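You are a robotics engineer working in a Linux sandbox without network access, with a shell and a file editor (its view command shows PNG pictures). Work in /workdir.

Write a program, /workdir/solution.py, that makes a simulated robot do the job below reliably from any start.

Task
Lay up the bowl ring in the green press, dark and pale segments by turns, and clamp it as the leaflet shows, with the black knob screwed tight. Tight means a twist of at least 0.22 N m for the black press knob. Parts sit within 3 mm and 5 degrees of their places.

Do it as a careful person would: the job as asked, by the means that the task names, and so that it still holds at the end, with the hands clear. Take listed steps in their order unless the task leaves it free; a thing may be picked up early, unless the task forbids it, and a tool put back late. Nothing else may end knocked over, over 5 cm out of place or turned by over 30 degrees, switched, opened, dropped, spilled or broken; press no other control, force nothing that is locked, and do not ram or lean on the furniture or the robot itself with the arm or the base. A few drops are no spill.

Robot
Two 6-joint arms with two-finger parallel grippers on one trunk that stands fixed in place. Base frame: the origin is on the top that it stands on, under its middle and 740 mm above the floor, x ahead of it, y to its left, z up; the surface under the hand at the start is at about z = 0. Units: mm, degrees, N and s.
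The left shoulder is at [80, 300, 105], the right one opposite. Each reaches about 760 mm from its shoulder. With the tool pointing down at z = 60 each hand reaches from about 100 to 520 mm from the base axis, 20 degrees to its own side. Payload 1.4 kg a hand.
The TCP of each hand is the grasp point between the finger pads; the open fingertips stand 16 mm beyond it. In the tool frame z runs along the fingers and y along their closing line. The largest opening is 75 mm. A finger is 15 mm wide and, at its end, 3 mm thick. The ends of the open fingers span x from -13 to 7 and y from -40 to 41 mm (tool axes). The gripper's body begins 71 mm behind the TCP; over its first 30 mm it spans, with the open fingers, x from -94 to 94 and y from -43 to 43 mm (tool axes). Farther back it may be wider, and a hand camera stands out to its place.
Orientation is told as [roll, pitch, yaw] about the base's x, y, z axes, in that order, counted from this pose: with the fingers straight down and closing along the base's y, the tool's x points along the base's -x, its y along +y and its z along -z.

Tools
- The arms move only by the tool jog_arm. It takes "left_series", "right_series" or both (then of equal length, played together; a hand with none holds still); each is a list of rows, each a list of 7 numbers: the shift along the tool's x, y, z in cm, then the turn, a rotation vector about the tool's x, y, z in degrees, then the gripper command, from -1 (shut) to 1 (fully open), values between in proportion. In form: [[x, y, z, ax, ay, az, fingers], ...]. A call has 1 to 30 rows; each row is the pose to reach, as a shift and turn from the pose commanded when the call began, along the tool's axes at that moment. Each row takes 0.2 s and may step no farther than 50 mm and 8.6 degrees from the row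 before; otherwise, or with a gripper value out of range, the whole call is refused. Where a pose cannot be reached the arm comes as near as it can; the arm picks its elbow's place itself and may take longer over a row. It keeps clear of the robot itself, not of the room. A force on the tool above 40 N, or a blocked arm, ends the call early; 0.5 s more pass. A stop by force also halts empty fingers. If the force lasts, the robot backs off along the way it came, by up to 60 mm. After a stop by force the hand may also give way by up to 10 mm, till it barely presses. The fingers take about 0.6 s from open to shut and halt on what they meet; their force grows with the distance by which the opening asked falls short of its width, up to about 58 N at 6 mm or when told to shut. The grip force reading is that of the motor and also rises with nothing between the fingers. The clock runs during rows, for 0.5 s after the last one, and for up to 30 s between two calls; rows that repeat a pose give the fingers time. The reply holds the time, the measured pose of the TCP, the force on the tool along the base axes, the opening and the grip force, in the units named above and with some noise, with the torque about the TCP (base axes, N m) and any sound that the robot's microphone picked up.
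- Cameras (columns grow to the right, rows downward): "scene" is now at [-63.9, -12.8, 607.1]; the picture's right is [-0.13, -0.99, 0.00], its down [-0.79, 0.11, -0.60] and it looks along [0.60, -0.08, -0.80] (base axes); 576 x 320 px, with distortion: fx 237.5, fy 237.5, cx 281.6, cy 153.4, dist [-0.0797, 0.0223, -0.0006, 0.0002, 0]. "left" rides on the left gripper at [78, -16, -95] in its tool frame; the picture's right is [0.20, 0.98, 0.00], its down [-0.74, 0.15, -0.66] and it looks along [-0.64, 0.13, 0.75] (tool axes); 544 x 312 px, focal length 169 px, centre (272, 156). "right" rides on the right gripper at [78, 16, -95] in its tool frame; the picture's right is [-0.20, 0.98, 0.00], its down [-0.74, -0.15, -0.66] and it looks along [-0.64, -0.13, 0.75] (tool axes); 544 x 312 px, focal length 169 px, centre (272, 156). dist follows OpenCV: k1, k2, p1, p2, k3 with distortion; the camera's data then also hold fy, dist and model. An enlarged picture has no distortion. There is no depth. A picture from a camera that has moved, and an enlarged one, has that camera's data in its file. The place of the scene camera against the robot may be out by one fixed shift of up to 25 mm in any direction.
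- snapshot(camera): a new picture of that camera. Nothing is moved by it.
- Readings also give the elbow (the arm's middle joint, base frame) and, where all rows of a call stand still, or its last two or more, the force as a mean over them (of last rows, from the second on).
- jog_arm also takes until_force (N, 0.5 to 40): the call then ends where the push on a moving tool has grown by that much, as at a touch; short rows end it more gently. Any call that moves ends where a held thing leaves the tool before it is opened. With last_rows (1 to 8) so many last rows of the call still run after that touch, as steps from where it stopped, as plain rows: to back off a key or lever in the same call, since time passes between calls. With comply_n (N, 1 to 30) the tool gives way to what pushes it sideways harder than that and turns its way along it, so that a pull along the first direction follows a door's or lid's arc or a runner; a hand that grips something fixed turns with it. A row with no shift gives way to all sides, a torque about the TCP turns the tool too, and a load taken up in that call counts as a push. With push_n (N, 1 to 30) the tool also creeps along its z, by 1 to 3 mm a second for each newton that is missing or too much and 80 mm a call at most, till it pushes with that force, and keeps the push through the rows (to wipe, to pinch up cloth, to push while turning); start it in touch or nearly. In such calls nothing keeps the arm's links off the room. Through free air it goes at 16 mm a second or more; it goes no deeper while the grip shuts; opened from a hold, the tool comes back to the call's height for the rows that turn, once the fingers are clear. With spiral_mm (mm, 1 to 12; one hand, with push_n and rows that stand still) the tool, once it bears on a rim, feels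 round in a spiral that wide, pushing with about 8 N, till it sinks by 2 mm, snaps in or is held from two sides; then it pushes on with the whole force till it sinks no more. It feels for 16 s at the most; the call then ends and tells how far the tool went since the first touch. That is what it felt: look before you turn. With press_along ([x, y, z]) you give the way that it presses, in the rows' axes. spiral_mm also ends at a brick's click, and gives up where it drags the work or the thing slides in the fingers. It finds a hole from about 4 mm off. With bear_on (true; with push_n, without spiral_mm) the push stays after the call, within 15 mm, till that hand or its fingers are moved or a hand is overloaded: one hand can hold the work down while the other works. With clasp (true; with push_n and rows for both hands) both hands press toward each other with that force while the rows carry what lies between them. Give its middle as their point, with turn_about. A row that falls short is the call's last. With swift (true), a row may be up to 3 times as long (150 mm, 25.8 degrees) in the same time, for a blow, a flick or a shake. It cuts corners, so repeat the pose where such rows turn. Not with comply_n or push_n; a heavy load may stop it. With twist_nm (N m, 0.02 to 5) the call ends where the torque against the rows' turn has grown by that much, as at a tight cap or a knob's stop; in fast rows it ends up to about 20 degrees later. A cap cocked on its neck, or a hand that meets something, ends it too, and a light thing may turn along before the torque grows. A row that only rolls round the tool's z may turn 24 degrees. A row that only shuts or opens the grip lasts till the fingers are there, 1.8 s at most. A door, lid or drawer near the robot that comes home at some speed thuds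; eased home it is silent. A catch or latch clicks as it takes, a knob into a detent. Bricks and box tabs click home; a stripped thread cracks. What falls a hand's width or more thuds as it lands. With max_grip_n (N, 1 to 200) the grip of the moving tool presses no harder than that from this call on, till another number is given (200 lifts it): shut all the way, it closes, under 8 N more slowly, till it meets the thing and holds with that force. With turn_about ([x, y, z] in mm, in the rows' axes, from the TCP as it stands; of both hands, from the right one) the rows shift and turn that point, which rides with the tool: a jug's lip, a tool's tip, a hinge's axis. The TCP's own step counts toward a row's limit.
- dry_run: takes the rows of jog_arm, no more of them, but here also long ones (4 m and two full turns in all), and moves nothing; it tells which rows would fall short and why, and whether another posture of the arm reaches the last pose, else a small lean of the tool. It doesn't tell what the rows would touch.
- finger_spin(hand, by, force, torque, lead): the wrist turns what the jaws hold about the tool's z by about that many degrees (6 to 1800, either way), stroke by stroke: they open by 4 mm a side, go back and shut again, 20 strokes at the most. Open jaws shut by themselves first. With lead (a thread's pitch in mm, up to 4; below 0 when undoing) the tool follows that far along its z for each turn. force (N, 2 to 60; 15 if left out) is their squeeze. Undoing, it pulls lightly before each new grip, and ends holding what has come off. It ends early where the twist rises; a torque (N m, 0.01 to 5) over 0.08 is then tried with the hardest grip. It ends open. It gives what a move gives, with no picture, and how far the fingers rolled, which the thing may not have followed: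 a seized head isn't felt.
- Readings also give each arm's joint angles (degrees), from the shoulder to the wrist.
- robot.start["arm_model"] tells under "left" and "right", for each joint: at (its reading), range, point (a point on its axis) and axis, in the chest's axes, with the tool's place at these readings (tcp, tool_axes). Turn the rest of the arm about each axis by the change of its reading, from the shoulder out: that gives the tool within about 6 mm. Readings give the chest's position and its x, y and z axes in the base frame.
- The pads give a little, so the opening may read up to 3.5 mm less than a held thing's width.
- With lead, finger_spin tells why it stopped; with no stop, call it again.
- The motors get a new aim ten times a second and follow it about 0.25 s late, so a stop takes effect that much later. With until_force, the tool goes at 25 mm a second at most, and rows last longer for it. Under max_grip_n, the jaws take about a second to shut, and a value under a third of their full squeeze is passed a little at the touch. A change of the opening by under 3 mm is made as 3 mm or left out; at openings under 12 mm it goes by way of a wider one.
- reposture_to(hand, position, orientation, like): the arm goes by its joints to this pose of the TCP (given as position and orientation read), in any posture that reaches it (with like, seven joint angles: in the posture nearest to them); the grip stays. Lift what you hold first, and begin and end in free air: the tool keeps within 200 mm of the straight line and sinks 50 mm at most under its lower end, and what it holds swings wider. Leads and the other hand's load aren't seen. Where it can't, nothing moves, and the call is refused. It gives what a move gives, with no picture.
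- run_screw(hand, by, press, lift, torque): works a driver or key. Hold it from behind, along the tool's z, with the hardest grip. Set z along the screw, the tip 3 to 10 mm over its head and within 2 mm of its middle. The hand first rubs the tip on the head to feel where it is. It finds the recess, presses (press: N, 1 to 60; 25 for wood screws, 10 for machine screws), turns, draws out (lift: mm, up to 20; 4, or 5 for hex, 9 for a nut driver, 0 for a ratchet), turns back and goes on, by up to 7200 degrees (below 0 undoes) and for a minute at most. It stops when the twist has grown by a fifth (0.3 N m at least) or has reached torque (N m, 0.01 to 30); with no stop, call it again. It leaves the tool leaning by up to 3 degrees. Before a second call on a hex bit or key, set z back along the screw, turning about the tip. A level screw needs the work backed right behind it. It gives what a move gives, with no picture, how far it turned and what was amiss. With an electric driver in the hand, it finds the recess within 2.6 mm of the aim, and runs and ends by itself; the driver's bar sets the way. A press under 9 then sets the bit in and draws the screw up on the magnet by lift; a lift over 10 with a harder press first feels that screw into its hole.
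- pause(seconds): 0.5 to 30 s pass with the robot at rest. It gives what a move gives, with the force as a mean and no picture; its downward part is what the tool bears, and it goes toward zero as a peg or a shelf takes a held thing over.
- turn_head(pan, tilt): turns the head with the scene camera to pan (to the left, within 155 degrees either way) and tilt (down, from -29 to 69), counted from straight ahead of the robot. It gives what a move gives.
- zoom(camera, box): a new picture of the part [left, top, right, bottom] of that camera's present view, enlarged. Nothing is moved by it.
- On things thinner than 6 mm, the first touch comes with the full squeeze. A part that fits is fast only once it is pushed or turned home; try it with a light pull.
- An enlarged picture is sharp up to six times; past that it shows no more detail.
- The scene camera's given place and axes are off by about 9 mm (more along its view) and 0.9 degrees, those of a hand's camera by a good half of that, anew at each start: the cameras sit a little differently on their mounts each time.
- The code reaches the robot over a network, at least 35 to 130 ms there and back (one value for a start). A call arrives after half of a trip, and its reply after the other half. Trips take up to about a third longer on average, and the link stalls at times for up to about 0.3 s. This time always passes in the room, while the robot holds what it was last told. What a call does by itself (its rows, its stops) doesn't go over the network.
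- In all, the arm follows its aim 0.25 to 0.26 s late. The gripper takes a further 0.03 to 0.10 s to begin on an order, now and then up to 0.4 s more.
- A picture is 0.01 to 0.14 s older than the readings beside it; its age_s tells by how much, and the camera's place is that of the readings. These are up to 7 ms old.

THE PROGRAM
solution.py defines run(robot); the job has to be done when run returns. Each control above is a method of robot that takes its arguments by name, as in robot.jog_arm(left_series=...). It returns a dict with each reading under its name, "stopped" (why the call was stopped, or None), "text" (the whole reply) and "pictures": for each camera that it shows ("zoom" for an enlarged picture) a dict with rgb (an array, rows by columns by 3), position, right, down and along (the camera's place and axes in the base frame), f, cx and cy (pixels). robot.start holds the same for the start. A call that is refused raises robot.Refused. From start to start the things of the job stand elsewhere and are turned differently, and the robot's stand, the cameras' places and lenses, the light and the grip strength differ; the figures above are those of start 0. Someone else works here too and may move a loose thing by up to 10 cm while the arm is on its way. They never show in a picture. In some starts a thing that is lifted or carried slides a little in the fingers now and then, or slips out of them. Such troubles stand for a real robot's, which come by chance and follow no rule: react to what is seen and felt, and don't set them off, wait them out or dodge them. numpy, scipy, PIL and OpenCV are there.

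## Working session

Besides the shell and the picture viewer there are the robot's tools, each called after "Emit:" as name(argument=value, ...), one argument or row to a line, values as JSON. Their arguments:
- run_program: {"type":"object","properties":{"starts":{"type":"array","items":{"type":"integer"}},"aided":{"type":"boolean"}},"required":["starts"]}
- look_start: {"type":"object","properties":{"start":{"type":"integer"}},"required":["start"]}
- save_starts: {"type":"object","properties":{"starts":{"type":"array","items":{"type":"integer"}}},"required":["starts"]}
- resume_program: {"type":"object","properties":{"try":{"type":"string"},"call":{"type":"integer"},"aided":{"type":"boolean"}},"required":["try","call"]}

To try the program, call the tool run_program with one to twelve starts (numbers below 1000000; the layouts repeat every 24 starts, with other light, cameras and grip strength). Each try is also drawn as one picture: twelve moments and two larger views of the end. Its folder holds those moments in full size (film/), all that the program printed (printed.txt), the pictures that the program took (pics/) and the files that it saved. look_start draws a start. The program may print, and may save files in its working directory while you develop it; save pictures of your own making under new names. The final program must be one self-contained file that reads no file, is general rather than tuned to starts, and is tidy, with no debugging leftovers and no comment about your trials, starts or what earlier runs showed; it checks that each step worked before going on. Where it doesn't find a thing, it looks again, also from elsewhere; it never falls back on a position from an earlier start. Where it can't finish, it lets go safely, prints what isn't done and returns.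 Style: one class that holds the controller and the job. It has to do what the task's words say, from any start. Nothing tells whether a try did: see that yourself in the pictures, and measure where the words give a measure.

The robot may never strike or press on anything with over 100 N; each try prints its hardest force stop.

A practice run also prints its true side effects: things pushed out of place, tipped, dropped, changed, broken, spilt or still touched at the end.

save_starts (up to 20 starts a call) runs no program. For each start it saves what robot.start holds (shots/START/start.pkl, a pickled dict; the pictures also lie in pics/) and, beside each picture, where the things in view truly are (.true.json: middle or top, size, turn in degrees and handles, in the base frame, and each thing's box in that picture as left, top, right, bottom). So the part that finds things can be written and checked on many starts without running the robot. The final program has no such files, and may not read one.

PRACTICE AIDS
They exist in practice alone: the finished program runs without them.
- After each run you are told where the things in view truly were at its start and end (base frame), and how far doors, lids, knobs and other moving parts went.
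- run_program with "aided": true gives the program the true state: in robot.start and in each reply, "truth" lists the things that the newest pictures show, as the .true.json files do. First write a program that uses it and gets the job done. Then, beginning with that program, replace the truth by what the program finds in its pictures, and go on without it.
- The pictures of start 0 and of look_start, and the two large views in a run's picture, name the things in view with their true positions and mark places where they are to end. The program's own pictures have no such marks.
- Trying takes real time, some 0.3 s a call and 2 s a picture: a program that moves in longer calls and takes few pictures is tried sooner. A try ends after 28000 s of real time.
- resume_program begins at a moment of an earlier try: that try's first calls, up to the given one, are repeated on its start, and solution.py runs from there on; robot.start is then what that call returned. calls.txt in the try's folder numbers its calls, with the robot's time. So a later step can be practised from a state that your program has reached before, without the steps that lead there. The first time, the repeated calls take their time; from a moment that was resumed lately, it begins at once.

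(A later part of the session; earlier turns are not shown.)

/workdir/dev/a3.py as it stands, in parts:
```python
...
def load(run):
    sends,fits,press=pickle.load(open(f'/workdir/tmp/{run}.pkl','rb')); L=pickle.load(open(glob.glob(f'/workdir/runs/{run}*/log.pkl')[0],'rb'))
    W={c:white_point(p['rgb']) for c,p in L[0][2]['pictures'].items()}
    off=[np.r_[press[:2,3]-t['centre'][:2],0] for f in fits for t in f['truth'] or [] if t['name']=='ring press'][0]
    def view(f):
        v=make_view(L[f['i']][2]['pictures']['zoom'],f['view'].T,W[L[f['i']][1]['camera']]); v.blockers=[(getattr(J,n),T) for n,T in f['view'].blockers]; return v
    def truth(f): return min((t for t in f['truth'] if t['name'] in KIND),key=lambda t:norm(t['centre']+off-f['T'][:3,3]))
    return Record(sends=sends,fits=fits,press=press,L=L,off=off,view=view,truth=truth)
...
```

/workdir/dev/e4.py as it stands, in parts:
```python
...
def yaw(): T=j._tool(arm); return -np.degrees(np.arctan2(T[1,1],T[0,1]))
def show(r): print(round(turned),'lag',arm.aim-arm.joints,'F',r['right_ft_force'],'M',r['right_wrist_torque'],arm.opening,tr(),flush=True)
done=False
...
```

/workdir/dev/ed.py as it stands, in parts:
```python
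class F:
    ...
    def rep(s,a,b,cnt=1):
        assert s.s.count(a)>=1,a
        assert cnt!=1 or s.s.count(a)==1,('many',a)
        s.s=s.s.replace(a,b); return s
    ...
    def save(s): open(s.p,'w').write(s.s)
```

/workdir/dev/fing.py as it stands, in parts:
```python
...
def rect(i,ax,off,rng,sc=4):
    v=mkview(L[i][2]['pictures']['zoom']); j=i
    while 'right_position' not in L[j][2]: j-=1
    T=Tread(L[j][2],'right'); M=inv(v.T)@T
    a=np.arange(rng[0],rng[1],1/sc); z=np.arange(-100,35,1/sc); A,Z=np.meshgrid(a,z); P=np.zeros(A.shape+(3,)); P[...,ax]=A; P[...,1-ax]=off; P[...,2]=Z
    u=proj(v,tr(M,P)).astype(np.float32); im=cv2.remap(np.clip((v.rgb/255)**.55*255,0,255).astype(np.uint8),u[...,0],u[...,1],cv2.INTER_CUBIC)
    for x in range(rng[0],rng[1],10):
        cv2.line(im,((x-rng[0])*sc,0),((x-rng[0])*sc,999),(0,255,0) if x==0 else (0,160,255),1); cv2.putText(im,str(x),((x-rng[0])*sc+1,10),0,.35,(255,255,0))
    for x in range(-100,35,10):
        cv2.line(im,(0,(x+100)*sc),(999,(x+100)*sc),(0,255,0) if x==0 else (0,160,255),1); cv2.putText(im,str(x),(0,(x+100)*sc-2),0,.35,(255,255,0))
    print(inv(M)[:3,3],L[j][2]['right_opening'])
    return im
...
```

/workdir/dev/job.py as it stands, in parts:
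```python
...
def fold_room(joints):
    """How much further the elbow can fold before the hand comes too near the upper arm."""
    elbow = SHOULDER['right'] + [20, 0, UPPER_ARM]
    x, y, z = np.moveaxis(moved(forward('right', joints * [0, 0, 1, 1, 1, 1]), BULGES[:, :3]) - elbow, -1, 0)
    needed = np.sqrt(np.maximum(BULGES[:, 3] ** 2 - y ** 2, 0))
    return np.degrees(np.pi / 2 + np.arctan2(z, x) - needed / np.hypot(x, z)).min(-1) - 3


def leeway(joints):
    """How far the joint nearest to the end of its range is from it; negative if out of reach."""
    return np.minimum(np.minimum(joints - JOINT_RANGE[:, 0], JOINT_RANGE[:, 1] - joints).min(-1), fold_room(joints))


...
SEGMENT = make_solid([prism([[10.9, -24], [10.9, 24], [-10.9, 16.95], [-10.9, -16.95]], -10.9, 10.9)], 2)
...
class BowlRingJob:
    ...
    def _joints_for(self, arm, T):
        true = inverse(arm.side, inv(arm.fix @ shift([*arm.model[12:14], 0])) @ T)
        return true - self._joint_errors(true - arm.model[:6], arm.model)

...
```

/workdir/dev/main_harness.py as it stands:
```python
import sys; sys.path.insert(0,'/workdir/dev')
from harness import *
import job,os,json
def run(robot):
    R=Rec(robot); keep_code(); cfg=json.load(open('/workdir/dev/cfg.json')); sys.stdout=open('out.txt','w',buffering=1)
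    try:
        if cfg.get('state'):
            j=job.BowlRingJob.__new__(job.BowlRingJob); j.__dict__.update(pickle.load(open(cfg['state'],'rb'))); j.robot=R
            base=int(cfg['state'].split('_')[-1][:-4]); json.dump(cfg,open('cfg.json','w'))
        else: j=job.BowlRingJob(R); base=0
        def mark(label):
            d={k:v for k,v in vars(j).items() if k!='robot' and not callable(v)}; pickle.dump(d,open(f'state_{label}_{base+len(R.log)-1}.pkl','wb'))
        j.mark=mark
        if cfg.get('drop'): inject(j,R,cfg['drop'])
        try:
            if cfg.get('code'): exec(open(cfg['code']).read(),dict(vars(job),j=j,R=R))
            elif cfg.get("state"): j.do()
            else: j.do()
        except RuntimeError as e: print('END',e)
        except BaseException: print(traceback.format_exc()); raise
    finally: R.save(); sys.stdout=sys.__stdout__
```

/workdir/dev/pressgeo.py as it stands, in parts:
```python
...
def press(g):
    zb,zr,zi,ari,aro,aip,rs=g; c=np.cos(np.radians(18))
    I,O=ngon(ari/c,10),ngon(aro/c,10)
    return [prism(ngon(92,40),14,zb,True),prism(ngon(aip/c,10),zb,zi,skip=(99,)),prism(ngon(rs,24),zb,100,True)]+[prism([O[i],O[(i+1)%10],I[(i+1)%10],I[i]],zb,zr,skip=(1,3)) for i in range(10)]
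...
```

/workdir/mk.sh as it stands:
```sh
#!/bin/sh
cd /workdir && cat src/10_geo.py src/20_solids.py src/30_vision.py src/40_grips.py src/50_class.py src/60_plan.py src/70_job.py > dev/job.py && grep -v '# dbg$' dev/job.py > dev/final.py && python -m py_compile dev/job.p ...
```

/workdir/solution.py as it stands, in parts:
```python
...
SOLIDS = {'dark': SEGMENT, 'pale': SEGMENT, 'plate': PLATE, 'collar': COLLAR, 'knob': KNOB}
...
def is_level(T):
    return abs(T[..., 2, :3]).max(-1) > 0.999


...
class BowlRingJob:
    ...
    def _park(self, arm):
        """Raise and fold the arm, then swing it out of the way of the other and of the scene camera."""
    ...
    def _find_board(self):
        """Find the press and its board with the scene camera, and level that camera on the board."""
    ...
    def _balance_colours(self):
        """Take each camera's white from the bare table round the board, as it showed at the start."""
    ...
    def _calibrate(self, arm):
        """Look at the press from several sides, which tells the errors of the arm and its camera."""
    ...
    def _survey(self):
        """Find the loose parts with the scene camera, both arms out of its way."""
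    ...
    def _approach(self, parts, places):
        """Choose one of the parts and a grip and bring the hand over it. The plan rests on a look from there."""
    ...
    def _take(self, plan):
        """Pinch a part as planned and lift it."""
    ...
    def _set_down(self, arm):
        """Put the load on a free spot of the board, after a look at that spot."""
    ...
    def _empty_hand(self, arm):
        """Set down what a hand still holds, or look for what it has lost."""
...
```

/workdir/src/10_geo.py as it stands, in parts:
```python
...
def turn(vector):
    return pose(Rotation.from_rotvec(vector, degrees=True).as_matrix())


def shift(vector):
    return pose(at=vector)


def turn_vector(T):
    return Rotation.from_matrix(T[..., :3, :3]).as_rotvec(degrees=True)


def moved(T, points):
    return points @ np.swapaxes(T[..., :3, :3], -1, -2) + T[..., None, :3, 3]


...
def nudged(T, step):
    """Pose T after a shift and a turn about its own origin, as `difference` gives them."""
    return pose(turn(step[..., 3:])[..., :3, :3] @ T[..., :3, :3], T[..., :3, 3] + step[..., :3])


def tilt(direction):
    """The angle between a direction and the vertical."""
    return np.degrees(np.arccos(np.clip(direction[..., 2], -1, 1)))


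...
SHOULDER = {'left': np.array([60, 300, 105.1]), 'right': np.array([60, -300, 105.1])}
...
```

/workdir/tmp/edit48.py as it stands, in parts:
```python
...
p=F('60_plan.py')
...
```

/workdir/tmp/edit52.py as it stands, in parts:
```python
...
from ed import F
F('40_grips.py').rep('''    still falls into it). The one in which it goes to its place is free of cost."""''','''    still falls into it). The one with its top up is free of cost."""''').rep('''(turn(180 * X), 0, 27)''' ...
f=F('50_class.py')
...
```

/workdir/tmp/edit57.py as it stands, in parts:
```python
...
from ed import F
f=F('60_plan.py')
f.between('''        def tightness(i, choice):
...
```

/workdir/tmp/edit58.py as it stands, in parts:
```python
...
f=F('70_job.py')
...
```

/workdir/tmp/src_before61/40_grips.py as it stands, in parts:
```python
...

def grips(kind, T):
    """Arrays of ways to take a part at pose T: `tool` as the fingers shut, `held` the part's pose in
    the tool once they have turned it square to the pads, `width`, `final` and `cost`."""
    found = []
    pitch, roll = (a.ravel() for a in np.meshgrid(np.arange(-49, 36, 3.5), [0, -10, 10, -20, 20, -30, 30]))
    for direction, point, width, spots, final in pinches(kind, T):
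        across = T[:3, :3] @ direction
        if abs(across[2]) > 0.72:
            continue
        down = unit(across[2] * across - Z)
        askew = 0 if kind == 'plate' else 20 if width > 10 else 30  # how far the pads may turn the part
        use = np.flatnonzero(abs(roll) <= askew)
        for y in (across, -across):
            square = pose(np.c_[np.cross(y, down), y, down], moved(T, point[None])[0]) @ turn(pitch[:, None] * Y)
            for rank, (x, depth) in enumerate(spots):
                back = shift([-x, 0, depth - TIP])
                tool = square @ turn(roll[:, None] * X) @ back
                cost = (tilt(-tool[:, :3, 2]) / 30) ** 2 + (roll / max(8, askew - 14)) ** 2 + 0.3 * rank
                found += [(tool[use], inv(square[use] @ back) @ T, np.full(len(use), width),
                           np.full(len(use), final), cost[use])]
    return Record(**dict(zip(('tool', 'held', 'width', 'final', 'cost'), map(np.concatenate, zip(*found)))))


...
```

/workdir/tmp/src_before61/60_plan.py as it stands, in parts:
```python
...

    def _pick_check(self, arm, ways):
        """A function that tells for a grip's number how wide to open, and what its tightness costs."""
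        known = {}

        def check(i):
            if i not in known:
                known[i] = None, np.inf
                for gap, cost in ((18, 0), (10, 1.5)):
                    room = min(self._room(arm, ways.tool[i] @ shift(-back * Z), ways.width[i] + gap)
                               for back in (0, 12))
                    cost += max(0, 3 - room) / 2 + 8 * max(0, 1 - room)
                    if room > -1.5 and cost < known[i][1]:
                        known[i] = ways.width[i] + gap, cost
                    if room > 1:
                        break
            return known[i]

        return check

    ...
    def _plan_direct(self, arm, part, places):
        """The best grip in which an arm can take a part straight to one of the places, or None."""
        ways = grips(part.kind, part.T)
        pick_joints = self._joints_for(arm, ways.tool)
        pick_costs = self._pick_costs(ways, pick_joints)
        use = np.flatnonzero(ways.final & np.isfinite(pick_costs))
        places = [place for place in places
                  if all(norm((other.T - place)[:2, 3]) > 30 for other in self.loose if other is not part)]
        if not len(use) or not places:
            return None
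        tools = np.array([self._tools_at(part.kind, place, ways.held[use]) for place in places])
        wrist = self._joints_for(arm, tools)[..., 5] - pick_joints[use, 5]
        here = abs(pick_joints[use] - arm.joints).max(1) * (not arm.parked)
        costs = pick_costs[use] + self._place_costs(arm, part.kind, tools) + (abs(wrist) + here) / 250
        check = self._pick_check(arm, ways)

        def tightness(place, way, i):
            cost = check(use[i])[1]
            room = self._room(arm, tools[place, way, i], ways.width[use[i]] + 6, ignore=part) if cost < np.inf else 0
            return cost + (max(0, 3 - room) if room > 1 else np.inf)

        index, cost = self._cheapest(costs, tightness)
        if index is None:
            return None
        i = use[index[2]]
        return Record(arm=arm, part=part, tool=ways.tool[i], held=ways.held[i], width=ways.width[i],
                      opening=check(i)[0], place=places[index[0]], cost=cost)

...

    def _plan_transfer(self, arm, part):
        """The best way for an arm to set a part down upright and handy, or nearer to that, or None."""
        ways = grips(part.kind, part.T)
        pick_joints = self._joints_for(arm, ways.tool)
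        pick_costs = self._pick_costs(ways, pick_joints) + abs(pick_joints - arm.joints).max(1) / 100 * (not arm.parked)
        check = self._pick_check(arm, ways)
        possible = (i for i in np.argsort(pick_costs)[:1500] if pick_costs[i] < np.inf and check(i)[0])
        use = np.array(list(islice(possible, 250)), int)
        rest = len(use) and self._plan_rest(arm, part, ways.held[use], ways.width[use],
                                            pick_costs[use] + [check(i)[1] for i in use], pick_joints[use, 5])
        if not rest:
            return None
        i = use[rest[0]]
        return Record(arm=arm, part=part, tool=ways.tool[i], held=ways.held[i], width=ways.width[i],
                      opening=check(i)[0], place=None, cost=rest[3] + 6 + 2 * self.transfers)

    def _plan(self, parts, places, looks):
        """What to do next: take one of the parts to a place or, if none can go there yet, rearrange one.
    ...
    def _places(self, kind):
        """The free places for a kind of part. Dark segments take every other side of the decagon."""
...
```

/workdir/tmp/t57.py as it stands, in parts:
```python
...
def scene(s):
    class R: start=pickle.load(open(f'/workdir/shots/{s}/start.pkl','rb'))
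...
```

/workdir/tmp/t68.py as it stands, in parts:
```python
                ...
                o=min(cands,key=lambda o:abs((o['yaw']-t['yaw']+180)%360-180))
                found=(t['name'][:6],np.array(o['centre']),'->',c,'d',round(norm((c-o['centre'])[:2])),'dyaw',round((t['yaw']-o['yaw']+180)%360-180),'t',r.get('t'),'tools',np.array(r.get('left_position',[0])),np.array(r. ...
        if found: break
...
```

```bash
cd /workdir && cp -r src tmp/src_before62 && grep -n "def grips" -A24 src/40_grips.py | head -5; grep -n "dbg" src/60_plan.py; python - <<'E'
import sys; sys.path.insert(0,'dev')
from ed import F
F('40_grips.py').rep('''def grips(kind, T):
    """Arrays of ways to take a part at pose T: `tool` as the fingers shut, `held` the part's pose in
    the tool once they have turned it square to the pads, `width`, `final` and `cost`."""
    found = []
''','''def grips(kind, T, skew=0):
    """Arrays of ways to take a part at pose T: `tool` as the fingers shut, `held` the part's pose in
    the tool once they have turned it square to the pads, `width`, `final` and `cost`.

    With a skew, the pads first turn the part on the ground by that angle.
    """
    found, T = [], nudged(T, np.r_[0, 0, 0, skew * Z])
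''').save()
F('60_plan.py').rep('''    def _pick_check(self, arm, ways):''','''    def _pick_check(self, arm, ways, skew=0):''').rep(
'''                for gap, cost in ((18, 0), (10, 1.5)):
''','''                for gap, cost in ((18 + abs(skew) / 2, 0), (10 + abs(skew) / 2, 1.5)):
''').rep('''    def _plan_transfer(self, arm, part):''','''    def _plan_transfer(self, arm, part, skew):''').rep(
'''        """The best way for an arm to set a part down upright and handy, or nearer to that, or None."""
        ways = grips(part.kind, part.T)
''','''        """The best way for an arm to set a part down upright and handy, or nearer to that, or None."""
        ways = grips(part.kind, part.T, skew)
''').rep('''        check = self._pick_check(arm, ways)
        possible =''','''        check = self._pick_check(arm, ways, skew)
        possible =''').save()
E
grep -n "def _plan(self" -A18 src/60_plan.py
```

```text
32:def grips(kind, T):
33-    """Arrays of ways to take a part at pose T: `tool` as the fingers shut, `held` the part's pose in
34-    the tool once they have turned it square to the pads, `width`, `final` and `cost`."""
35-    found = []
36-    pitch, roll = (a.ravel() for a in np.meshgrid(np.arange(-49, 36, 3.5), [0, -10, 10, -20, 20, -30, 30]))
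167:    def _plan(self, parts, places, looks):
168-        """What to do next: take one of the parts to a place or, if none can go there yet, rearrange one.
169-
170-        The more looks the hand over the parts has had at them, the dearer is a change of hands.
171-        """
172-        plans = [plan for part in parts if (plan := self._plan_direct(self.main, part, places))]
173-        if not plans or min(plan.cost for plan in plans) > 7 + 2 * self.transfers:
174-            for part in parts:
175-                for arm in self.arms:
176-                    if plan := self._plan_transfer(arm, part):
177-                        plan.cost += 1.5 * (arm is not self.main) + (0.5 + 2 * looks ** 2) * arm.parked
178-                        plans.append(plan)
179-        return min(plans, key=lambda plan: plan.cost, default=None)
180-
181-    def _stack_height(self):
182-        """The top of what lies in the press."""
183-        return PRESS_FLOOR + 22 + sum({'plate': 24, 'collar': 10}.get(part.kind, 0) for part in self.placed)
184-
185-    def _places(self, kind):
```

```bash
cd /workdir && python - <<'E'
import sys; sys.path.insert(0,'dev')
from ed import F
F('60_plan.py').rep('''        The more looks the hand over the parts has had at them, the dearer is a change of hands.
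        """
''','''        A part that the hand has no room to take squarely is taken askew. The more looks the hand over
        the parts has had at them, the dearer is a change of hands.
        """
''').rep('''        if not plans or min(plan.cost for plan in plans) > 7 + 2 * self.transfers:
            for part in parts:
                for arm in self.arms:
                    if plan := self._plan_transfer(arm, part):
                        plan.cost += 1.5 * (arm is not self.main) + (0.5 + 2 * looks ** 2) * arm.parked
                        plans.append(plan)
''','''        for angle in (0, 25, 50):
            if all(plan.cost > 7 + angle + 2 * self.transfers for plan in plans):
                for part, arm, skew in product(parts, self.arms, {-angle, angle}):
                    if plan := self._plan_transfer(arm, part, skew):
                        plan.cost += angle / 5 + 1.5 * (arm is not self.main) + (0.5 + 2 * looks ** 2) * arm.parked
                        plans.append(plan)
''').save()
E
./mk.sh; cat > tmp/t72.py <<'E'
"""near-base plans with skew"""
import sys,time; sys.path.insert(0,'/workdir/tmp')
from t57 import *
def skew_of(plan):
    A=plan.tool@plan.held; return round(turn_vector(A@inv(plan.part.T))[2])
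def one(seed):
    j=scene((12,20,2)[seed%3]); rng=np.random.default_rng(seed); S=SHOULDER[j.main.side]; out=[]
    for n in range(20):
        r=rng.uniform(60,110); a=np.radians(rng.uniform(-70,70)); side=rng.random()<0.35
        T=shift([S[0]+r*np.cos(a),S[1]+r*np.sin(a),11])@turn(rng.uniform(0,360)*Z)@turn(side*rng.choice([-90,90])*Y)
        if norm(moved(T,SEGMENT.points)[:,:2]-S[:2],axis=1).min()<48: continue
        part=Record(kind='pale',T=T,merit=2,seen=True); j.loose=[part]
        t=time.time(); plan=j._plan([part],j._places('pale'),0); t=time.time()-t
        out.append((r,side,plan is not None,plan and abs(skew_of(plan))<15 or 0,plan and abs(skew_of(plan))<35 or 0,plan and plan.arm is not j.main or 0,t))
    return out
if __name__=='__main__':
    j=scene(20); part=Record(kind='pale',T=shift([149,-328,11])@turn(-89*Z),merit=2,seen=True); j.loose=[part]
    plan=j._plan([part],j._places('pale'),0); print(plan.arm.side,plan.cost,skew_of(plan),plan.opening,j._joints_for(plan.arm,plan.tool),tilt(-plan.tool[:3,2]))
    with Pool(2) as p: R=np.array([x for r in p.imap(one,range(18)) for x in r],float)
    for lo in range(60,110,10): m=(R[:,0]>=lo)&(R[:,0]<lo+10); print(lo,m.sum(),R[m,2:].mean(0).round(2).tolist())
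E
timeout 550 python tmp/t72.py
```

```text
  1884 dev/job.py
  1861 dev/final.py
  3745 total
right 19.77260673350522 19 52.5 [-12.9   0.9 136.   69.   84.9 -36.9] 26.336914718084266
60 19 [0.37, 0.11, 0.26, 0.37, 0.2]
70 59 [0.85, 0.56, 0.76, 0.29, 0.17]
80 70 [1.0, 0.69, 0.94, 0.19, 0.22]
90 74 [1.0, 0.89, 1.0, 0.16, 0.22]
100 92 [1.0, 0.93, 0.99, 0.09, 0.18]
```

```bash
cd /workdir && cat dev/rec.py | head -40; ls runs/*/log.pkl | wc -l; du -sch runs/*/log.pkl | tail -1; grep -l "not where it was" runs/*/out.txt runs/*/printed.txt | wc -l; grep -h "not where it was" runs/*/out.txt runs/*/printed.txt | sed 's/.*the \(.*\) is not where.*/\1/' | sort | uniq -c
```

```text
"""Recorder around the robot for development."""
import pickle, time
class Rec:
    def __init__(s, robot):
        s._r=robot; s.start=robot.start; s.Refused=robot.Refused; s.log=[('start',{},robot.start,None)]; s.tag=None
    def __getattr__(s,name):
        def f(**k):
            r=getattr(s._r,name)(**k); s.log.append((name,k,r,s.tag)); return r
        return f
    def save(s,fn='log.pkl'): pickle.dump(s.log,open(fn,'wb'))
103
4.4G	total
38
      5 black knob
     20 brass collar
     35 clear plate
     15 dark segment
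     15 pale segment
```

```bash
cd /workdir && cat > tmp/t73.py <<'E'
"""observed jumps of parts far from both hands"""
import pickle,glob,numpy as np
from multiprocessing import Pool
NAMES=('walnut segment','maple segment','clear press plate','brass collar','black press knob')
def one(f):
    try: L=pickle.load(open(f,'rb'))
    except Exception: return []
    out=[]; known={}; visited=[]
    for name,k,r,tag in L:
        for s in ('left','right'):
            if s+'_position' in r and r[s+'_position'][2]<55: visited.append(r[s+'_position'][:2])
        tr=r.get('truth')
        if not tr: continue
        things=tr if isinstance(tr,list) else tr.get('things',[])
        for t in things:
            if t['name'] not in NAMES: continue
            c=np.array(t['centre']); old=known.setdefault(t['name'],[])
            if any(np.linalg.norm(c-o)<8 for o in old) or c[2]>40: continue
            near=len(visited) and np.linalg.norm(np.array(visited)-c[:2],axis=1).min()<60
            hand=min(np.linalg.norm(np.array(r.get(s+'_position',[0,0,999]))-c) for s in ('left','right'))<50
            if len(old)>=(5 if 'segment' in t['name'] else 1) and not near and not hand:
                d=[np.linalg.norm((c-o)[:2]) for o in old]
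                out.append(f"{f.split('/')[-2]} {t['name'][:6]} -> {c.round()} from "+' or '.join(f'{o.round()} d {x:.0f}' for o,x in zip(old,d) if x<112))
            old.append(c)
    return out
if __name__=='__main__':
    with Pool(2) as p:
        for r in p.imap(one,sorted(glob.glob('/workdir/runs/*/log.pkl'))):
            for l in r[:2]: print(l)
E
timeout 500 python tmp/t73.py | cut -c1-170 | head -50
```

```text
007_start12 walnut -> [365.  87.  25.] from [296.   5.  25.] d 107 or [361. 113.  25.] d 26
007_start12 walnut -> [372.  32.  25.] from [296.   5.  25.] d 81 or [361. 113.  25.] d 82 or [365.  87.  25.] d 55
007_start13 brass  -> [ 547. -126.   19.] from [517. -84.  19.] d 52
007_start16 walnut -> [226.  -2.  11.] from [268. -72.  21.] d 82multiprocessing.pool.RemoteTraceback: 
"""
Traceback (most recent call last):
  File "/workdir/tmp/t73.py", line 9, in one
    for name,k,r,tag in L:
        ^^^^^^^^^^^^
ValueError: not enough values to unpack (expected 4, got 3)
"""

The above exception was the direct cause of the following exception:

Traceback (most recent call last):
  File "/workdir/tmp/t73.py", line 28, in <module>
    for r in p.imap(one,sorted(glob.glob('/workdir/runs/*/log.pkl'))):
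             ~~~~~~^^^^^^^^^^^^^^^^^^^^^^^^^^^^^^^^^^^^^^^^^^^^^^^^^^
ValueError: not enough values to unpack (expected 4, got 3)
```

```bash
cd /workdir && sed -i 's/for name,k,r,tag in L:/for name,k,r,*tag in L:/' tmp/t73.py && timeout 550 python tmp/t73.py 2>&1 | cut -c1-150 | head -50
```

```text
007_start12 walnut -> [365.  87.  25.] from [296.   5.  25.] d 107 or [361. 113.  25.] d 26
007_start12 walnut -> [372.  32.  25.] from [296.   5.  25.] d 81 or [361. 113.  25.] d 82 or [365.  87.  25.] d 55
007_start13 brass  -> [ 547. -126.   19.] from [517. -84.  19.] d 52
007_start16 walnut -> [226.  -2.  11.] from [268. -72.  21.] d 82
017_start4 walnut -> [ 369. -293.   39.] from [ 391. -281.   39.] d 25 or [ 434. -220.   39.] d 98 or [ 319. -259.   39.] d 60
017_start4 maple  -> [ 426. -206.   39.] from [ 421. -182.   39.] d 25 or [ 422. -258.   39.] d 52 or [ 350. -159.   39.] d 89 or [ 351. -281.   39.] 
018_start4 walnut -> [ 324. -176.   39.] from [ 319. -259.   39.] d 83 or [ 318. -182.   39.] d 8 or [ 389. -159.   39.] d 67
018_start4 maple  -> [ 357. -155.   39.] from [ 421. -182.   39.] d 69 or [ 306. -220.   39.] d 83 or [ 350. -159.   39.] d 8
019_start10 walnut -> [345. 421.  25.] from [305. 456.  25.] d 53 or [396. 355.  25.] d 83
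021_start17 maple  -> [435. 525.  11.] from [370. 508.  11.] d 67
022_start10 walnut -> [196. 213.  11.] from [245. 299.  11.] d 99
022_start5 maple  -> [480. 332.  25.] from [396. 280.  25.] d 99
023_start1 walnut -> [383.  -3.  25.] from [332.  27.  25.] d 59 or [412.  80.  25.] d 88
023_start1 walnut -> [404. -16.  25.] from [332.  27.  25.] d 84 or [412.  80.  25.] d 96 or [383.  -3.  25.] d 25
023_start2 brass  -> [666. -66.  13.] from 
023_start2 brass  -> [667. -84.  13.] from [666. -66.  13.] d 18
025_start10 maple  -> [365. 283.  25.] from [377. 283.  25.] d 12
025_start14 maple  -> [319. 272.  25.] from [330. 355.  25.] d 84 or [396. 280.  25.] d 77
025_start16 maple  -> [393. -59.  25.] from [325. -20.  25.] d 78 or [312. -36.  38.] d 84 or [320. -28.  28.] d 79
027_start42 brass  -> [590.  15.  19.] from [567.  78.  19.] d 67
027_start42 brass  -> [593.   6.  19.] from [567.  78.  19.] d 77 or [590.  15.  19.] d 9
029_start48 walnut -> [415. -51.  25.] from [372.  26.  25.] d 88
029_start48 maple  -> [ 235. -509.   25.] from [ 247. -512.   25.] d 12
029_start51 walnut -> [209.  31.  11.] from [291.  88.  25.] d 100 or [262. -38.  19.] d 87
029_start51 walnut -> [304. -66.  25.] from [262. -38.  19.] d 50
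029_start52 maple  -> [ 506. -112.   25.] from [ 421. -182.   39.] d 110
029_start52 clear  -> [ 202. -216.   26.] from 
029_start53 walnut -> [455. 236.  25.] from [369. 167.  40.] d 110
029_start53 clear  -> [374. -39.  26.] from 
029_start54 maple  -> [322. 229.  25.] from [396. 280.  25.] d 90
029_start54 maple  -> [412. 253.  25.] from [396. 280.  25.] d 31 or [322. 229.  25.] d 93 or [471. 168.  39.] d 103
029_start55 brass  -> [ 630. -258.   12.] from [ 605. -262.   19.] d 25
029_start57 walnut -> [ 304. -115.   25.] from [251. -85.  25.] d 61
029_start57 walnut -> [ 198. -483.   11.] from [ 216. -484.   19.] d 18
041_start3011 walnut -> [ 341. -472.   25.] from [ 275. -445.   25.] d 71
041_start3012 maple  -> [236.  50.  25.] from [162. -16.  11.] d 99 or [286. 105.  25.] d 74 or [162. -16.  40.] d 99 or [218.  20.  29.] d 35 or [226
041_start3091 walnut -> [509. -40.  25.] from [419.   8.  25.] d 102 or [524.  52.  25.] d 93
```

```bash
cd /workdir && cat > dev/x_skew.py <<'E'
j._find_board(); j._balance_colours()
j.main = min(j.arms, key=lambda arm: norm(SHOULDER[arm.side][:2] - j.press[:2, 3]))
j._survey(); j._calibrate(j.main)
done=[]
for n,skew in enumerate((25,-50,-25,50,50,-25)):
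    parts=[p for p in j.loose if SOLIDS[p.kind] is SEGMENT and all(norm((p.T-T)[:2,3])>25 for T in done)]
    parts.sort(key=lambda p:(p.T[2,3]>22 or not is_level(p.T), norm(p.T[:2,3]-SHOULDER[j.main.side][:2])))
    def forced(parts,places,looks,skew=skew):
        return min([p for part in parts if (p:=j._plan_transfer(j.main,part,skew))],key=lambda p:p.cost,default=None)
    j._plan=forced; j.transfers=0; j.tried=[]
    part=next(p for p in parts if forced([p],[],0)); done.append(part.T)
    try:
        plan=j._approach([part],[])
        print('SKEW',skew,part.kind,plan.part.T[:3,3].round(),'zz',plan.part.T[2,2].round(1),'width',plan.width,'open',plan.opening,'tilt',tilt(-plan.tool[:3,2]).round())
        j._take(plan); print('SKEW  took',j.main.opening)
        j._set_down(j.main); done.append(j.loose[-1].T); print('SKEW  down',j.loose[-1].T[:3,3].round())
    except InterruptedError as e:
        print('SKEW  trouble',e); j._empty_hand(j.main)
j._park(j.main)
E
echo '{"code":"/workdir/dev/x_skew.py"}' > dev/cfg.json; cp dev/main_harness.py solution.py
```

```text
(no output)
```

Emit:
run_program(
  starts=[12,11],
  aided=true,
)

```text
start 12: the program ran to its end; ended at 239 s after 136 calls; force stops 0; side effects: none; picture: runs/046_start12/film.png
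truly, at the start (base frame, mm): walnut segment middle [151.0, 49.0, 11.0], turned -21.0 degrees; maple segment middle [162.0, -16.0, 11.0], turned 119.0 degrees; walnut segment middle [164.0, -108.0, 19.0], turned -151.0 degrees; maple segment middle [286.0, 105.0, 25.0], turned -138.0 degrees; walnut segment middle [296.0, 5.0, 25.0], turned -96.0 degrees; maple segment middle [296.0, -70.0, 25.0], turned -90.0 degrees; walnut segment middle [361.0, 113.0, 25.0], turned -77.0 degrees; maple segment middle [243.0, -354.0, 25.0], turned 7.0 degrees; maple segment middle [155.0, -484.0, 11.0], turned 14.0 degrees; clear press plate middle [410.0, -420.0, 33.0], turned -90.0 degrees; brass collar middle [471.0, -245.0, 19.0], turned 72.0 degrees; black press knob middle [276.0, -561.0, 25.0], turned 103.0 degrees; bowl ring board middle [350.0, -220.0, 11.0], turned -90.0 degrees; ring press middle [320.0, -220.0, 57.0], turned -90.0 degrees; truck chassis middle [360.0, 550.0, 149.0], turned 92.0 degrees; truck chassis middle [445.0, 550.0, 149.0], turned 90.0 degrees
truly, at the end (base frame, mm): walnut segment middle [309.0, -530.0, 25.0], turned 94.0 degrees; maple segment middle [398.0, -79.0, 25.0], turned 119.0 degrees; walnut segment middle [476.0, -103.0, 25.0], turned -163.0 degrees; maple segment middle [286.0, 105.0, 25.0], turned -138.0 degrees; walnut segment middle [296.0, 5.0, 25.0], turned -96.0 degrees; maple segment middle [235.0, -83.0, 25.0], turned 150.0 degrees; walnut segment middle [361.0, 113.0, 25.0], turned -77.0 degrees; maple segment middle [264.0, -394.0, 25.0], turned -105.0 degrees; walnut segment middle [225.0, -445.0, 25.0], turned 82.0 degrees; clear press plate middle [410.0, -420.0, 33.0], turned -90.0 degrees; brass collar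 middle [471.0, -245.0, 19.0], turned 72.0 degrees; black press knob middle [276.0, -561.0, 25.0], turned 103.0 degrees; truck chassis middle [360.0, 550.0, 149.0], turned 92.0 degrees; truck chassis middle [445.0, 550.0, 185.0], turned 93.0 degrees; truck chassis middle [445.0, 550.0, 167.0], turned 90.0 degrees; truck chassis middle [445.0, 550.0, 149.0], turned 90.0 degrees

start 11: the program ran to its end; ended at 204 s after 123 calls; force stops 0; side effects: none; picture: runs/046_start11/film.png
truly, at the start (base frame, mm): walnut segment middle [203.0, 38.0, 11.0], turned -28.0 degrees; maple segment middle [280.0, 5.0, 25.0], turned 90.0 degrees; walnut segment middle [197.0, -53.0, 11.0], turned -36.0 degrees; maple segment middle [368.0, 93.0, 25.0], turned -82.0 degrees; walnut segment middle [379.0, 17.0, 25.0], turned -156.0 degrees; maple segment middle [346.0, -70.0, 25.0], turned -90.0 degrees; walnut segment middle [421.0, 102.0, 25.0], turned 8.0 degrees; maple segment middle [206.0, -290.0, 11.0], turned -159.0 degrees; walnut segment middle [275.0, -445.0, 25.0], turned 82.0 degrees; maple segment middle [260.0, -504.0, 25.0], turned 5.0 degrees; clear press plate middle [460.0, -420.0, 33.0], turned -90.0 degrees; brass collar middle [512.0, -10.0, 19.0], turned -45.0 degrees; black press knob middle [355.0, -530.0, 25.0], turned 180.0 degrees; ring press middle [370.0, -220.0, 57.0], turned -90.0 degrees; bowl ring board middle [400.0, -220.0, 11.0], turned -90.0 degrees; truck chassis middle [410.0, 550.0, 149.0], turned 92.0 degrees
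truly, at the end (base frame, mm): walnut segment middle [188.0, 33.0, 11.0], turned 20.0 degrees; maple segment middle [280.0, 5.0, 25.0], turned 90.0 degrees; walnut segment middle [270.0, -342.0, 25.0], turned -93.0 degrees; maple segment middle [368.0, 93.0, 25.0], turned -82.0 degrees; walnut segment middle [379.0, 17.0, 25.0], turned -155.0 degrees; maple segment middle [346.0, -71.0, 25.0], turned -90.0 degrees; walnut segment middle [421.0, 102.0, 25.0], turned 8.0 degrees; maple segment middle [181.0, -629.0, 11.0], turned -70.0 degrees; walnut segment middle [285.0, -435.0, 25.0], turned 82.0 degrees; maple segment middle [271.0, -112.0, 25.0], turned 134.0 degrees; clear press plate middle [460.0, -420.0, 33.0], turned -90.0 degrees; brass collar middle [512.0, -10.0, 19.0], turned -45.0 degrees; black press knob middle [355.0, -530.0, 25.0], turned -180.0 degrees; truck chassis middle [410.0, 550.0, 185.0], turned 92.0 degrees; truck chassis middle [410.0, 550.0, 167.0], turned 91.0 degrees; truck chassis middle [410.0, 550.0, 149.0], turned 92.0 degrees
```

```bash
cd /workdir && cp dev/final_045.py solution.py; echo '{}' > dev/cfg.json; for r in runs/046_*; do echo $r; grep -E "SKEW|Error|END" $r/out.txt; done
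```

```text
runs/046_start11
SKEW 25 pale [ 228. -290.   12.] zz -0.0 width 22.0 open 52.5 tilt 18.0
SKEW  took 21.1
SKEW  trouble a move fell short
SKEW -50 dark [ 300. -445.   27.] zz 1.0 width 22 open 65.0 tilt 4.0
SKEW  trouble the fingers missed the dark segment
SKEW -25 dark [218. -48.  13.] zz -0.0 width 48.4 open 78.9 tilt 33.0
SKEW  took 50.2
SKEW  down [ 294. -348.   25.]
SKEW 50 dark [222.  40.  15.] zz 1.0 width 22 open 65.0 tilt 11.0
SKEW  trouble a move stopped in row 4 (right hand): the held thing left the tool; the commanded pose is now the measured one
SKEW 50 pale [369. -67.  26.] zz 1.0 width 22 open 65.0 tilt 0.0
SKEW  trouble the fingers missed the pale segment
SKEW -25 pale [ 285. -494.   28.] zz 1.0 width 22 open 44.5 tilt 30.0
SKEW  took 20.8
SKEW  down [ 292. -108.   25.]
runs/046_start12
SKEW 25 pale [164.   4.  15.] zz 1.0 width 22 open 52.5 tilt 11.0
SKEW  took 21.0
SKEW  down [403. -63.  25.]
SKEW -50 dark [152.  67.  16.] zz -0.0 width 22.0 open 65.0 tilt 18.0
SKEW  took 21.0
SKEW  down [ 316. -514.   25.]
SKEW -25 pale [ 245. -338.   26.] zz 1.0 width 22 open 52.5 tilt 7.0
SKEW  took 21.1
SKEW  down [ 270. -379.   25.]
SKEW 50 dark [167. -91.  20.] zz 0.9 width 22 open 65.0 tilt 11.0
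SKEW  trouble the fingers missed the dark segment
SKEW 50 dark [151. -71.  13.] zz 0.0 width 22.0 open 65.0 tilt 18.0
SKEW  took 21.1
SKEW  down [478. -78.  25.]
SKEW -25 pale [298. -54.  27.] zz 1.0 width 22 open 52.5 tilt 1.0
SKEW  took 21.1
SKEW  down [238. -64.  25.]
```

```bash
cd /workdir && awk '/SKEW 25 pale/{p=1} p{print} /SKEW -50 dark/{exit}' runs/046_start11/out.txt | cut -c1-220 | head -30; python - <<'E'
import pickle,sys,numpy as np
sys.path.insert(0,'/workdir/dev')
from job import *
np.set_printoptions(precision=0,suppress=True,linewidth=200)
L=pickle.load(open('/workdir/runs/046_start11/log.pkl','rb'))
for i,(n,k,r,t) in enumerate(L):
    if n!='start' and ('out of reach' in r['text'] or r['stopped']):
        print(i,n,r['text'][:420].replace('\n',' | '))
        first=i; break
for i in range(first-3,first+16):
    n,k,r,t=L[i]
    if 'right_position' in r and n!='zoom':
        q=np.delete(r['right_joint angles'],2)
        print(i,n,len(k.get('right_series',[])),np.array(r['right_position']),q,'fold',fold_room(q).round(1),'open',r['right_opening'],np.array(r['right_ft_force']),r['stopped'])
    elif 'truth' in r: print(i,n,[t['centre'] for t in r['truth'] if t['name']=='maple segment'])
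E
```

```text
SKEW 25 pale [ 228. -290.   12.] zz -0.0 width 22.0 open 52.5 tilt 18.0
  take pale 22.0 [-0.3 -1.1 -1.   0.   0.6 -0.2]
SKEW  took 21.1
SKEW  trouble a move fell short
  load pale 0.95 52 [-0.6  0.6  1.2 -1.7 -1.  -0.1]
  down [-0.7 -2.3 -3.7 -2.9  0.5  1.1] 63
SKEW -50 dark [ 300. -445.   27.] zz 1.0 width 22 open 65.0 tilt 4.0Traceback (most recent call last):
  File "<stdin>", line 6, in <module>
ValueError: not enough values to unpack (expected 4, got 3)
```

```bash
cd /workdir && cat > tmp/t74.py <<'E'
import pickle,sys,numpy as np
sys.path.insert(0,'/workdir/dev')
from job import *
np.set_printoptions(precision=0,suppress=True,linewidth=200)
L=[x[:3] for x in pickle.load(open('/workdir/runs/046_start11/log.pkl','rb'))]
for i,(n,k,r) in enumerate(L):
    if n!='start' and ('out of reach' in r['text'] or r['stopped']):
        print(i,n,r['text'][:420].replace('\n',' | '))
        first=i; break
for i in range(first-3,first+19):
    n,k,r=L[i]
    if 'right_position' in r and n!='zoom':
        q=np.delete(r['right_joint angles'],2)
        print(i,n,len(k.get('right_series',[])),np.array(r['right_position']),q,'fold',fold_room(q).round(1),'open',r['right_opening'],np.array(r['right_ft_force']),r['stopped'],end=' ')
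    print([np.round(t['centre']).tolist() for t in r.get('truth',[]) if t['name']=='maple segment' and t['centre'][1]<-200])
E
python tmp/t74.py
```

```text
38 jog_arm t: 66.9 | left_position: [191.5, 528.2, 296.9] | left_orientation: [0.2, -35.1, 60.5] | left_ft_force: [-0.5, -1.0, -0.6] | left_wrist_torque: [0.01, -0.01, 0.04] | left_opening: 74.9 | left_finger_force: 0.1 | left_joint angles: [-59.7, -12.5, 0.0, 78.1, 79.3, 90.6, 0.6] | left_elbow: [41.1, 267.9, 362.9] | right_position: [209.9, -281.8, 111.8] | right_orientation: [-3.1, -19.7, 26.7] | right_ft_force: [1.6, 1.3, 1.7] | right_wrist_torque
35 jog_arm 3 [ 202. -286.   28.] [ 21.  -2. 134.  61.  97. -22.] fold 3.5 open 53.0 [ 1.  1. -1.] None [[206.0, -290.0, 11.0], [260.0, -504.0, 25.0]]
36 jog_arm 4 [ 201. -285.   28.] [ 21.  -2. 134.  61.  97. -22.] fold 3.4 open 21.1 [ 1. -1.  1.] None [[205.0, -290.0, 11.0], [260.0, -504.0, 25.0]]
37 jog_arm 4 [ 202. -285.   57.] [ 21.  -5. 130.  69.  97. -22.] fold 5.7 open 21.1 [ 1. -1. -2.] None [[205.0, -290.0, 40.0], [260.0, -504.0, 25.0]]
38 jog_arm 30 [ 210. -282.  112.] [  8. -37. 133.  65.  87. -17.] fold -0.4 open 21.1 [2. 1. 2.] None [[218.0, -281.0, 91.0], [260.0, -504.0, 25.0]]
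39 reposture_to 0 [ 210. -281.  112.] [  8. -37. 132.  65.  87. -17.] fold -0.2 open 21.1 [-2.  1. -4.] None [[218.0, -281.0, 92.0], [260.0, -504.0, 25.0]]
40 jog_arm 3 [ 210. -281.  112.] [  9. -37. 132.  65.  87. -17.] fold -0.2 open 21.1 [-1.  0.  0.] None [[218.0, -281.0, 92.0], [260.0, -504.0, 25.0]]
41 jog_arm 4 [ 211. -281.  143.] [  9. -36. 125.  71.  87. -17.] fold 5.0 open 21.1 [-1. -0. -3.] None [[218.0, -281.0, 123.0], [260.0, -504.0, 25.0]]
42 jog_arm 26 [ 250. -361.   97.] [-70. -20. 152.  42.  25.  16.] fold 5.3 open 21.1 [0. 0. 2.] None [[270.0, -347.0, 82.0], [260.0, -504.0, 25.0]]
[[270.0, -347.0, 82.0], [260.0, -504.0, 25.0]]
[[270.0, -347.0, 82.0], [260.0, -504.0, 25.0]]
45 jog_arm 6 [ 250. -552.   59.] [-77.  41.  90.  82.  32. -29.] fold 36.0 open 21.1 [1. 5. 1.] None [[269.0, -531.0, 44.0], [259.0, -501.0, 25.0]]
46 jog_arm 3 [ 249. -548.   44.] [-77.  43.  91.  81.  32. -30.] fold 35.6 open 21.1 [ 0. -1.  2.] None [[268.0, -528.0, 29.0], [259.0, -496.0, 25.0]]
47 jog_arm 2 [ 251. -546.   43.] [-77.  44.  91.  82.  31. -30.] fold 35.4 open 20.8 [-0.  2.  5.] None [[270.0, -526.0, 29.0], [259.0, -494.0, 25.0]]
48 jog_arm 1 [ 251. -547.   44.] [-77.  44.  91.  82.  31. -30.] fold 35.4 open 20.8 [0. 2. 2.] None [[270.0, -525.0, 29.0], [259.0, -494.0, 25.0]]
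49 jog_arm 3 [ 251. -547.   45.] [-77.  44.  91.  82.  30. -30.] fold 35.2 open 31.7 [1. 2. 1.] None [[269.0, -526.0, 28.0], [259.0, -494.0, 25.0]]
50 jog_arm 3 [ 232. -564.   45.] [-81.  46.  86.  86.  32. -34.] fold 37.8 open 32.0 [2. 6. 1.] None [[264.0, -530.0, 25.0], [259.0, -494.0, 25.0]]
51 jog_arm 3 [ 228. -579.   67.] [-82.  42.  84.  87.  33. -35.] fold 39.9 open 32.0 [ 0. -1. -3.] None [[264.0, -530.0, 25.0], [259.0, -494.0, 25.0]]
52 jog_arm 21 [ 272. -454.   92.] [-31.  -1. 112.  65.  85. -60.] fold 27.7 open 74.6 [ 3. -2.  1.] None [[264.0, -530.0, 25.0], [259.0, -494.0, 25.0]]
[[264.0, -530.0, 25.0], [259.0, -494.0, 25.0]]
54 jog_arm 2 [ 273. -450.   67.] [-27.   4. 114.  62.  91. -57.] fold 26.7 open 64.7 [-0. -1.  0.] None [[264.0, -530.0, 25.0], [259.0, -494.0, 25.0]]
55 jog_arm 4 [ 273. -452.   43.] [-27.   6. 118.  57.  91. -57.] fold 25.2 open 64.7 [ 0. -1.  2.] None [[264.0, -530.0, 25.0], [259.0, -494.0, 25.0]]
56 jog_arm 4 [ 273. -453.   43.] [-27.   6. 118.  57.  91. -57.] fold 25.2 open 43.7 [ 1. -1. -0.] None [[264.0, -530.0, 25.0], [259.0, -494.0, 25.0]]
```

```bash
cd /workdir && cat > tmp/t74.py <<'E'
import pickle,sys,numpy as np
sys.path.insert(0,'/workdir/dev')
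from job import *
np.set_printoptions(precision=0,suppress=True,linewidth=200)
L=[x[:3] for x in pickle.load(open('/workdir/runs/046_start11/log.pkl','rb'))]
print([l for l in L[38][2]['text'].split('\n') if 'reach' in l])
prev=None
for i in range(56,len(L)):
    n,k,r=L[i]
    m=[np.round(t['centre']).tolist() for t in r.get('truth',[]) if t['name']=='maple segment' and t['centre'][1]<-450]
    if m!=prev and 'right_position' in r: print(i,n,len(k.get('right_series',[])),np.array(r['right_position']),r['right_opening'],m,[l for l in r['text'].split('\n') if 'sound' in l or 'heard' in l])
    prev=m
E
python tmp/t74.py | head -20
```

```text
["right hand out of reach, approached as far as the arm can: row 9 (row 9: the arm would meet the robot's body; short by 7.0 mm and 8.0 degrees)"]
56 jog_arm 4 [ 273. -453.   43.] 43.7 [[264.0, -530.0, 25.0], [259.0, -494.0, 25.0]] []
105 jog_arm 4 [ 255. -495.   44.] 44.2 [[264.0, -530.0, 25.0], [259.0, -497.0, 25.0]] []
106 jog_arm 3 [ 257. -492.   45.] 43.9 [[265.0, -529.0, 25.0], [259.0, -497.0, 25.0]] []
108 jog_arm 3 [ 257. -492.   45.] 44.2 [[266.0, -529.0, 25.0], [259.0, -497.0, 25.0]] []
109 jog_arm 3 [ 256. -492.   45.] 44.2 [[266.0, -529.0, 25.0], [260.0, -497.0, 25.0]] []
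112 jog_arm 4 [ 253. -496.   48.] 21.6 [[181.0, -629.0, 11.0], [263.0, -503.0, 26.0]] []
113 jog_arm 4 [ 256. -496.   78.] 20.8 [[181.0, -629.0, 11.0], [264.0, -505.0, 54.0]] []
114 jog_arm 27 [ 268. -116.   99.] 20.8 [[181.0, -629.0, 11.0]] []
```

```bash
cd /workdir && grep -n "dbg" src/*.py | cut -c1-140; grep -n "def _set_down" -A32 src/70_job.py
```

```text
src/70_job.py:92:        print('  take', plan.part.kind, plan.width, miss)  # dbg
src/70_job.py:97:            print('  opening', arm.opening)  # dbg
src/70_job.py:132:        print('  load', load.kind, round(fit.support, 2), fit.count, difference(inv(tool) @ fit.T, load.held))  # dbg
src/70_job.py:148:        before, count = view.T, len(arm.sightings)  # dbg
src/70_job.py:150:        print('  press', len(arm.sightings) > count, difference(view.T, before))  # dbg
src/70_job.py:177:        print('  down', difference(tool, self._tool(arm)), round(tilt(-tool[:3, 2])))  # dbg
src/70_job.py:212:            print('    after', miss(), push)  # dbg
src/70_job.py:247:                print('    inside', miss())  # dbg
src/70_job.py:279:        print('  views', len(views), np.array(been[1:]).ravel())  # dbg
src/70_job.py:299:            print('  review', part.kind, round(fit.support, 2), fit.count, error[:3] @ part.T[:3, :3], error[3:] @ part.T[
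src/70_job.py:303:                print('  FLAGGED')  # dbg
src/70_job.py:326:                before = miss()  # dbg
src/70_job.py:328:                print('    aimed', aside, before, miss())  # dbg
src/70_job.py:332:            print('    leaned', miss())  # dbg
src/70_job.py:345:            print('    lowered', difference(self._tool(arm) @ load.held, seat))  # dbg
src/70_job.py:391:                print('    stroke', round(turned), arm.twist, arm.joints, arm.opening, self.robot.t)  # dbg
src/70_job.py:431:    def mark(self, label):  # dbg
src/70_job.py:432:        pass  # dbg
src/70_job.py:433:  # dbg
src/70_job.py:452:        print(kind, plan.arm.side, plan.part.T[:3, 3].round(), 'direct' if plan.place is not None else 'transfer', round(p
src/70_job.py:460:            self.mark('onknob')  # dbg
src/70_job.py:472:                self.mark(kind)  # dbg
src/70_job.py:484:            __import__('traceback').print_exc(file=__import__('sys').stdout)  # dbg
153:    def _set_down(self, arm):
154-        """Put the load on a free spot of the board, after a look at that spot."""
155-        load, looked_at = arm.load, None
156-
157-        def choose():
158-            return self._plan_rest(arm, load, load.held[None], [load.width], np.zeros(1), arm.joints[5:])
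159-
160-        for _ in range(4):
161-            rest = choose()
162-            if not rest:
163-                raise RuntimeError(f'there is no room to set the {NAMES[load.kind]} down')
164-            _, tool, final, _ = rest
165-            if looked_at is not None and norm(final[:3, 3] - looked_at) < 25:
166-                break
167-            self._travel(arm, self._raised(arm, tool, 55), hold=3)
168-            self._check_load(arm)
169-            looked_at = final[:3, 3]
170-            self._inspect(arm, looked_at, SOLIDS[load.kind].radius + 50, None)
171-        with suppress(InterruptedError):
172-            self._sight_load(arm)
173-        _, tool, final, _ = choose() or rest
174-        self._travel(arm, self._raised(arm, tool, 18))
175-        self._glide(arm, shift(3 * Z) @ tool, hold=1)
176-        self._lean(arm, min(self._tool(arm)[2, 3] - tool[2, 3], 8) + 8)
177-        print('  down', difference(tool, self._tool(arm)), round(tilt(-tool[:3, 2])))  # dbg
178-        self._check_load(arm)
179-        if self._tool(arm)[2, 3] > tool[2, 3] + 11:
180-            raise InterruptedError('something lies in the way')
181-        self.last_lean = (tool @ load.held)[:3, 2]
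182-        self._let_go(arm, load.width + (11 if abs(tool[2, 1]) > 0.5 else 16))
183-        self.loose.append(Record(kind=load.kind, T=final, merit=GOOD_MERIT[load.kind], seen=False))
184-        self.transfers += 1
185-
```

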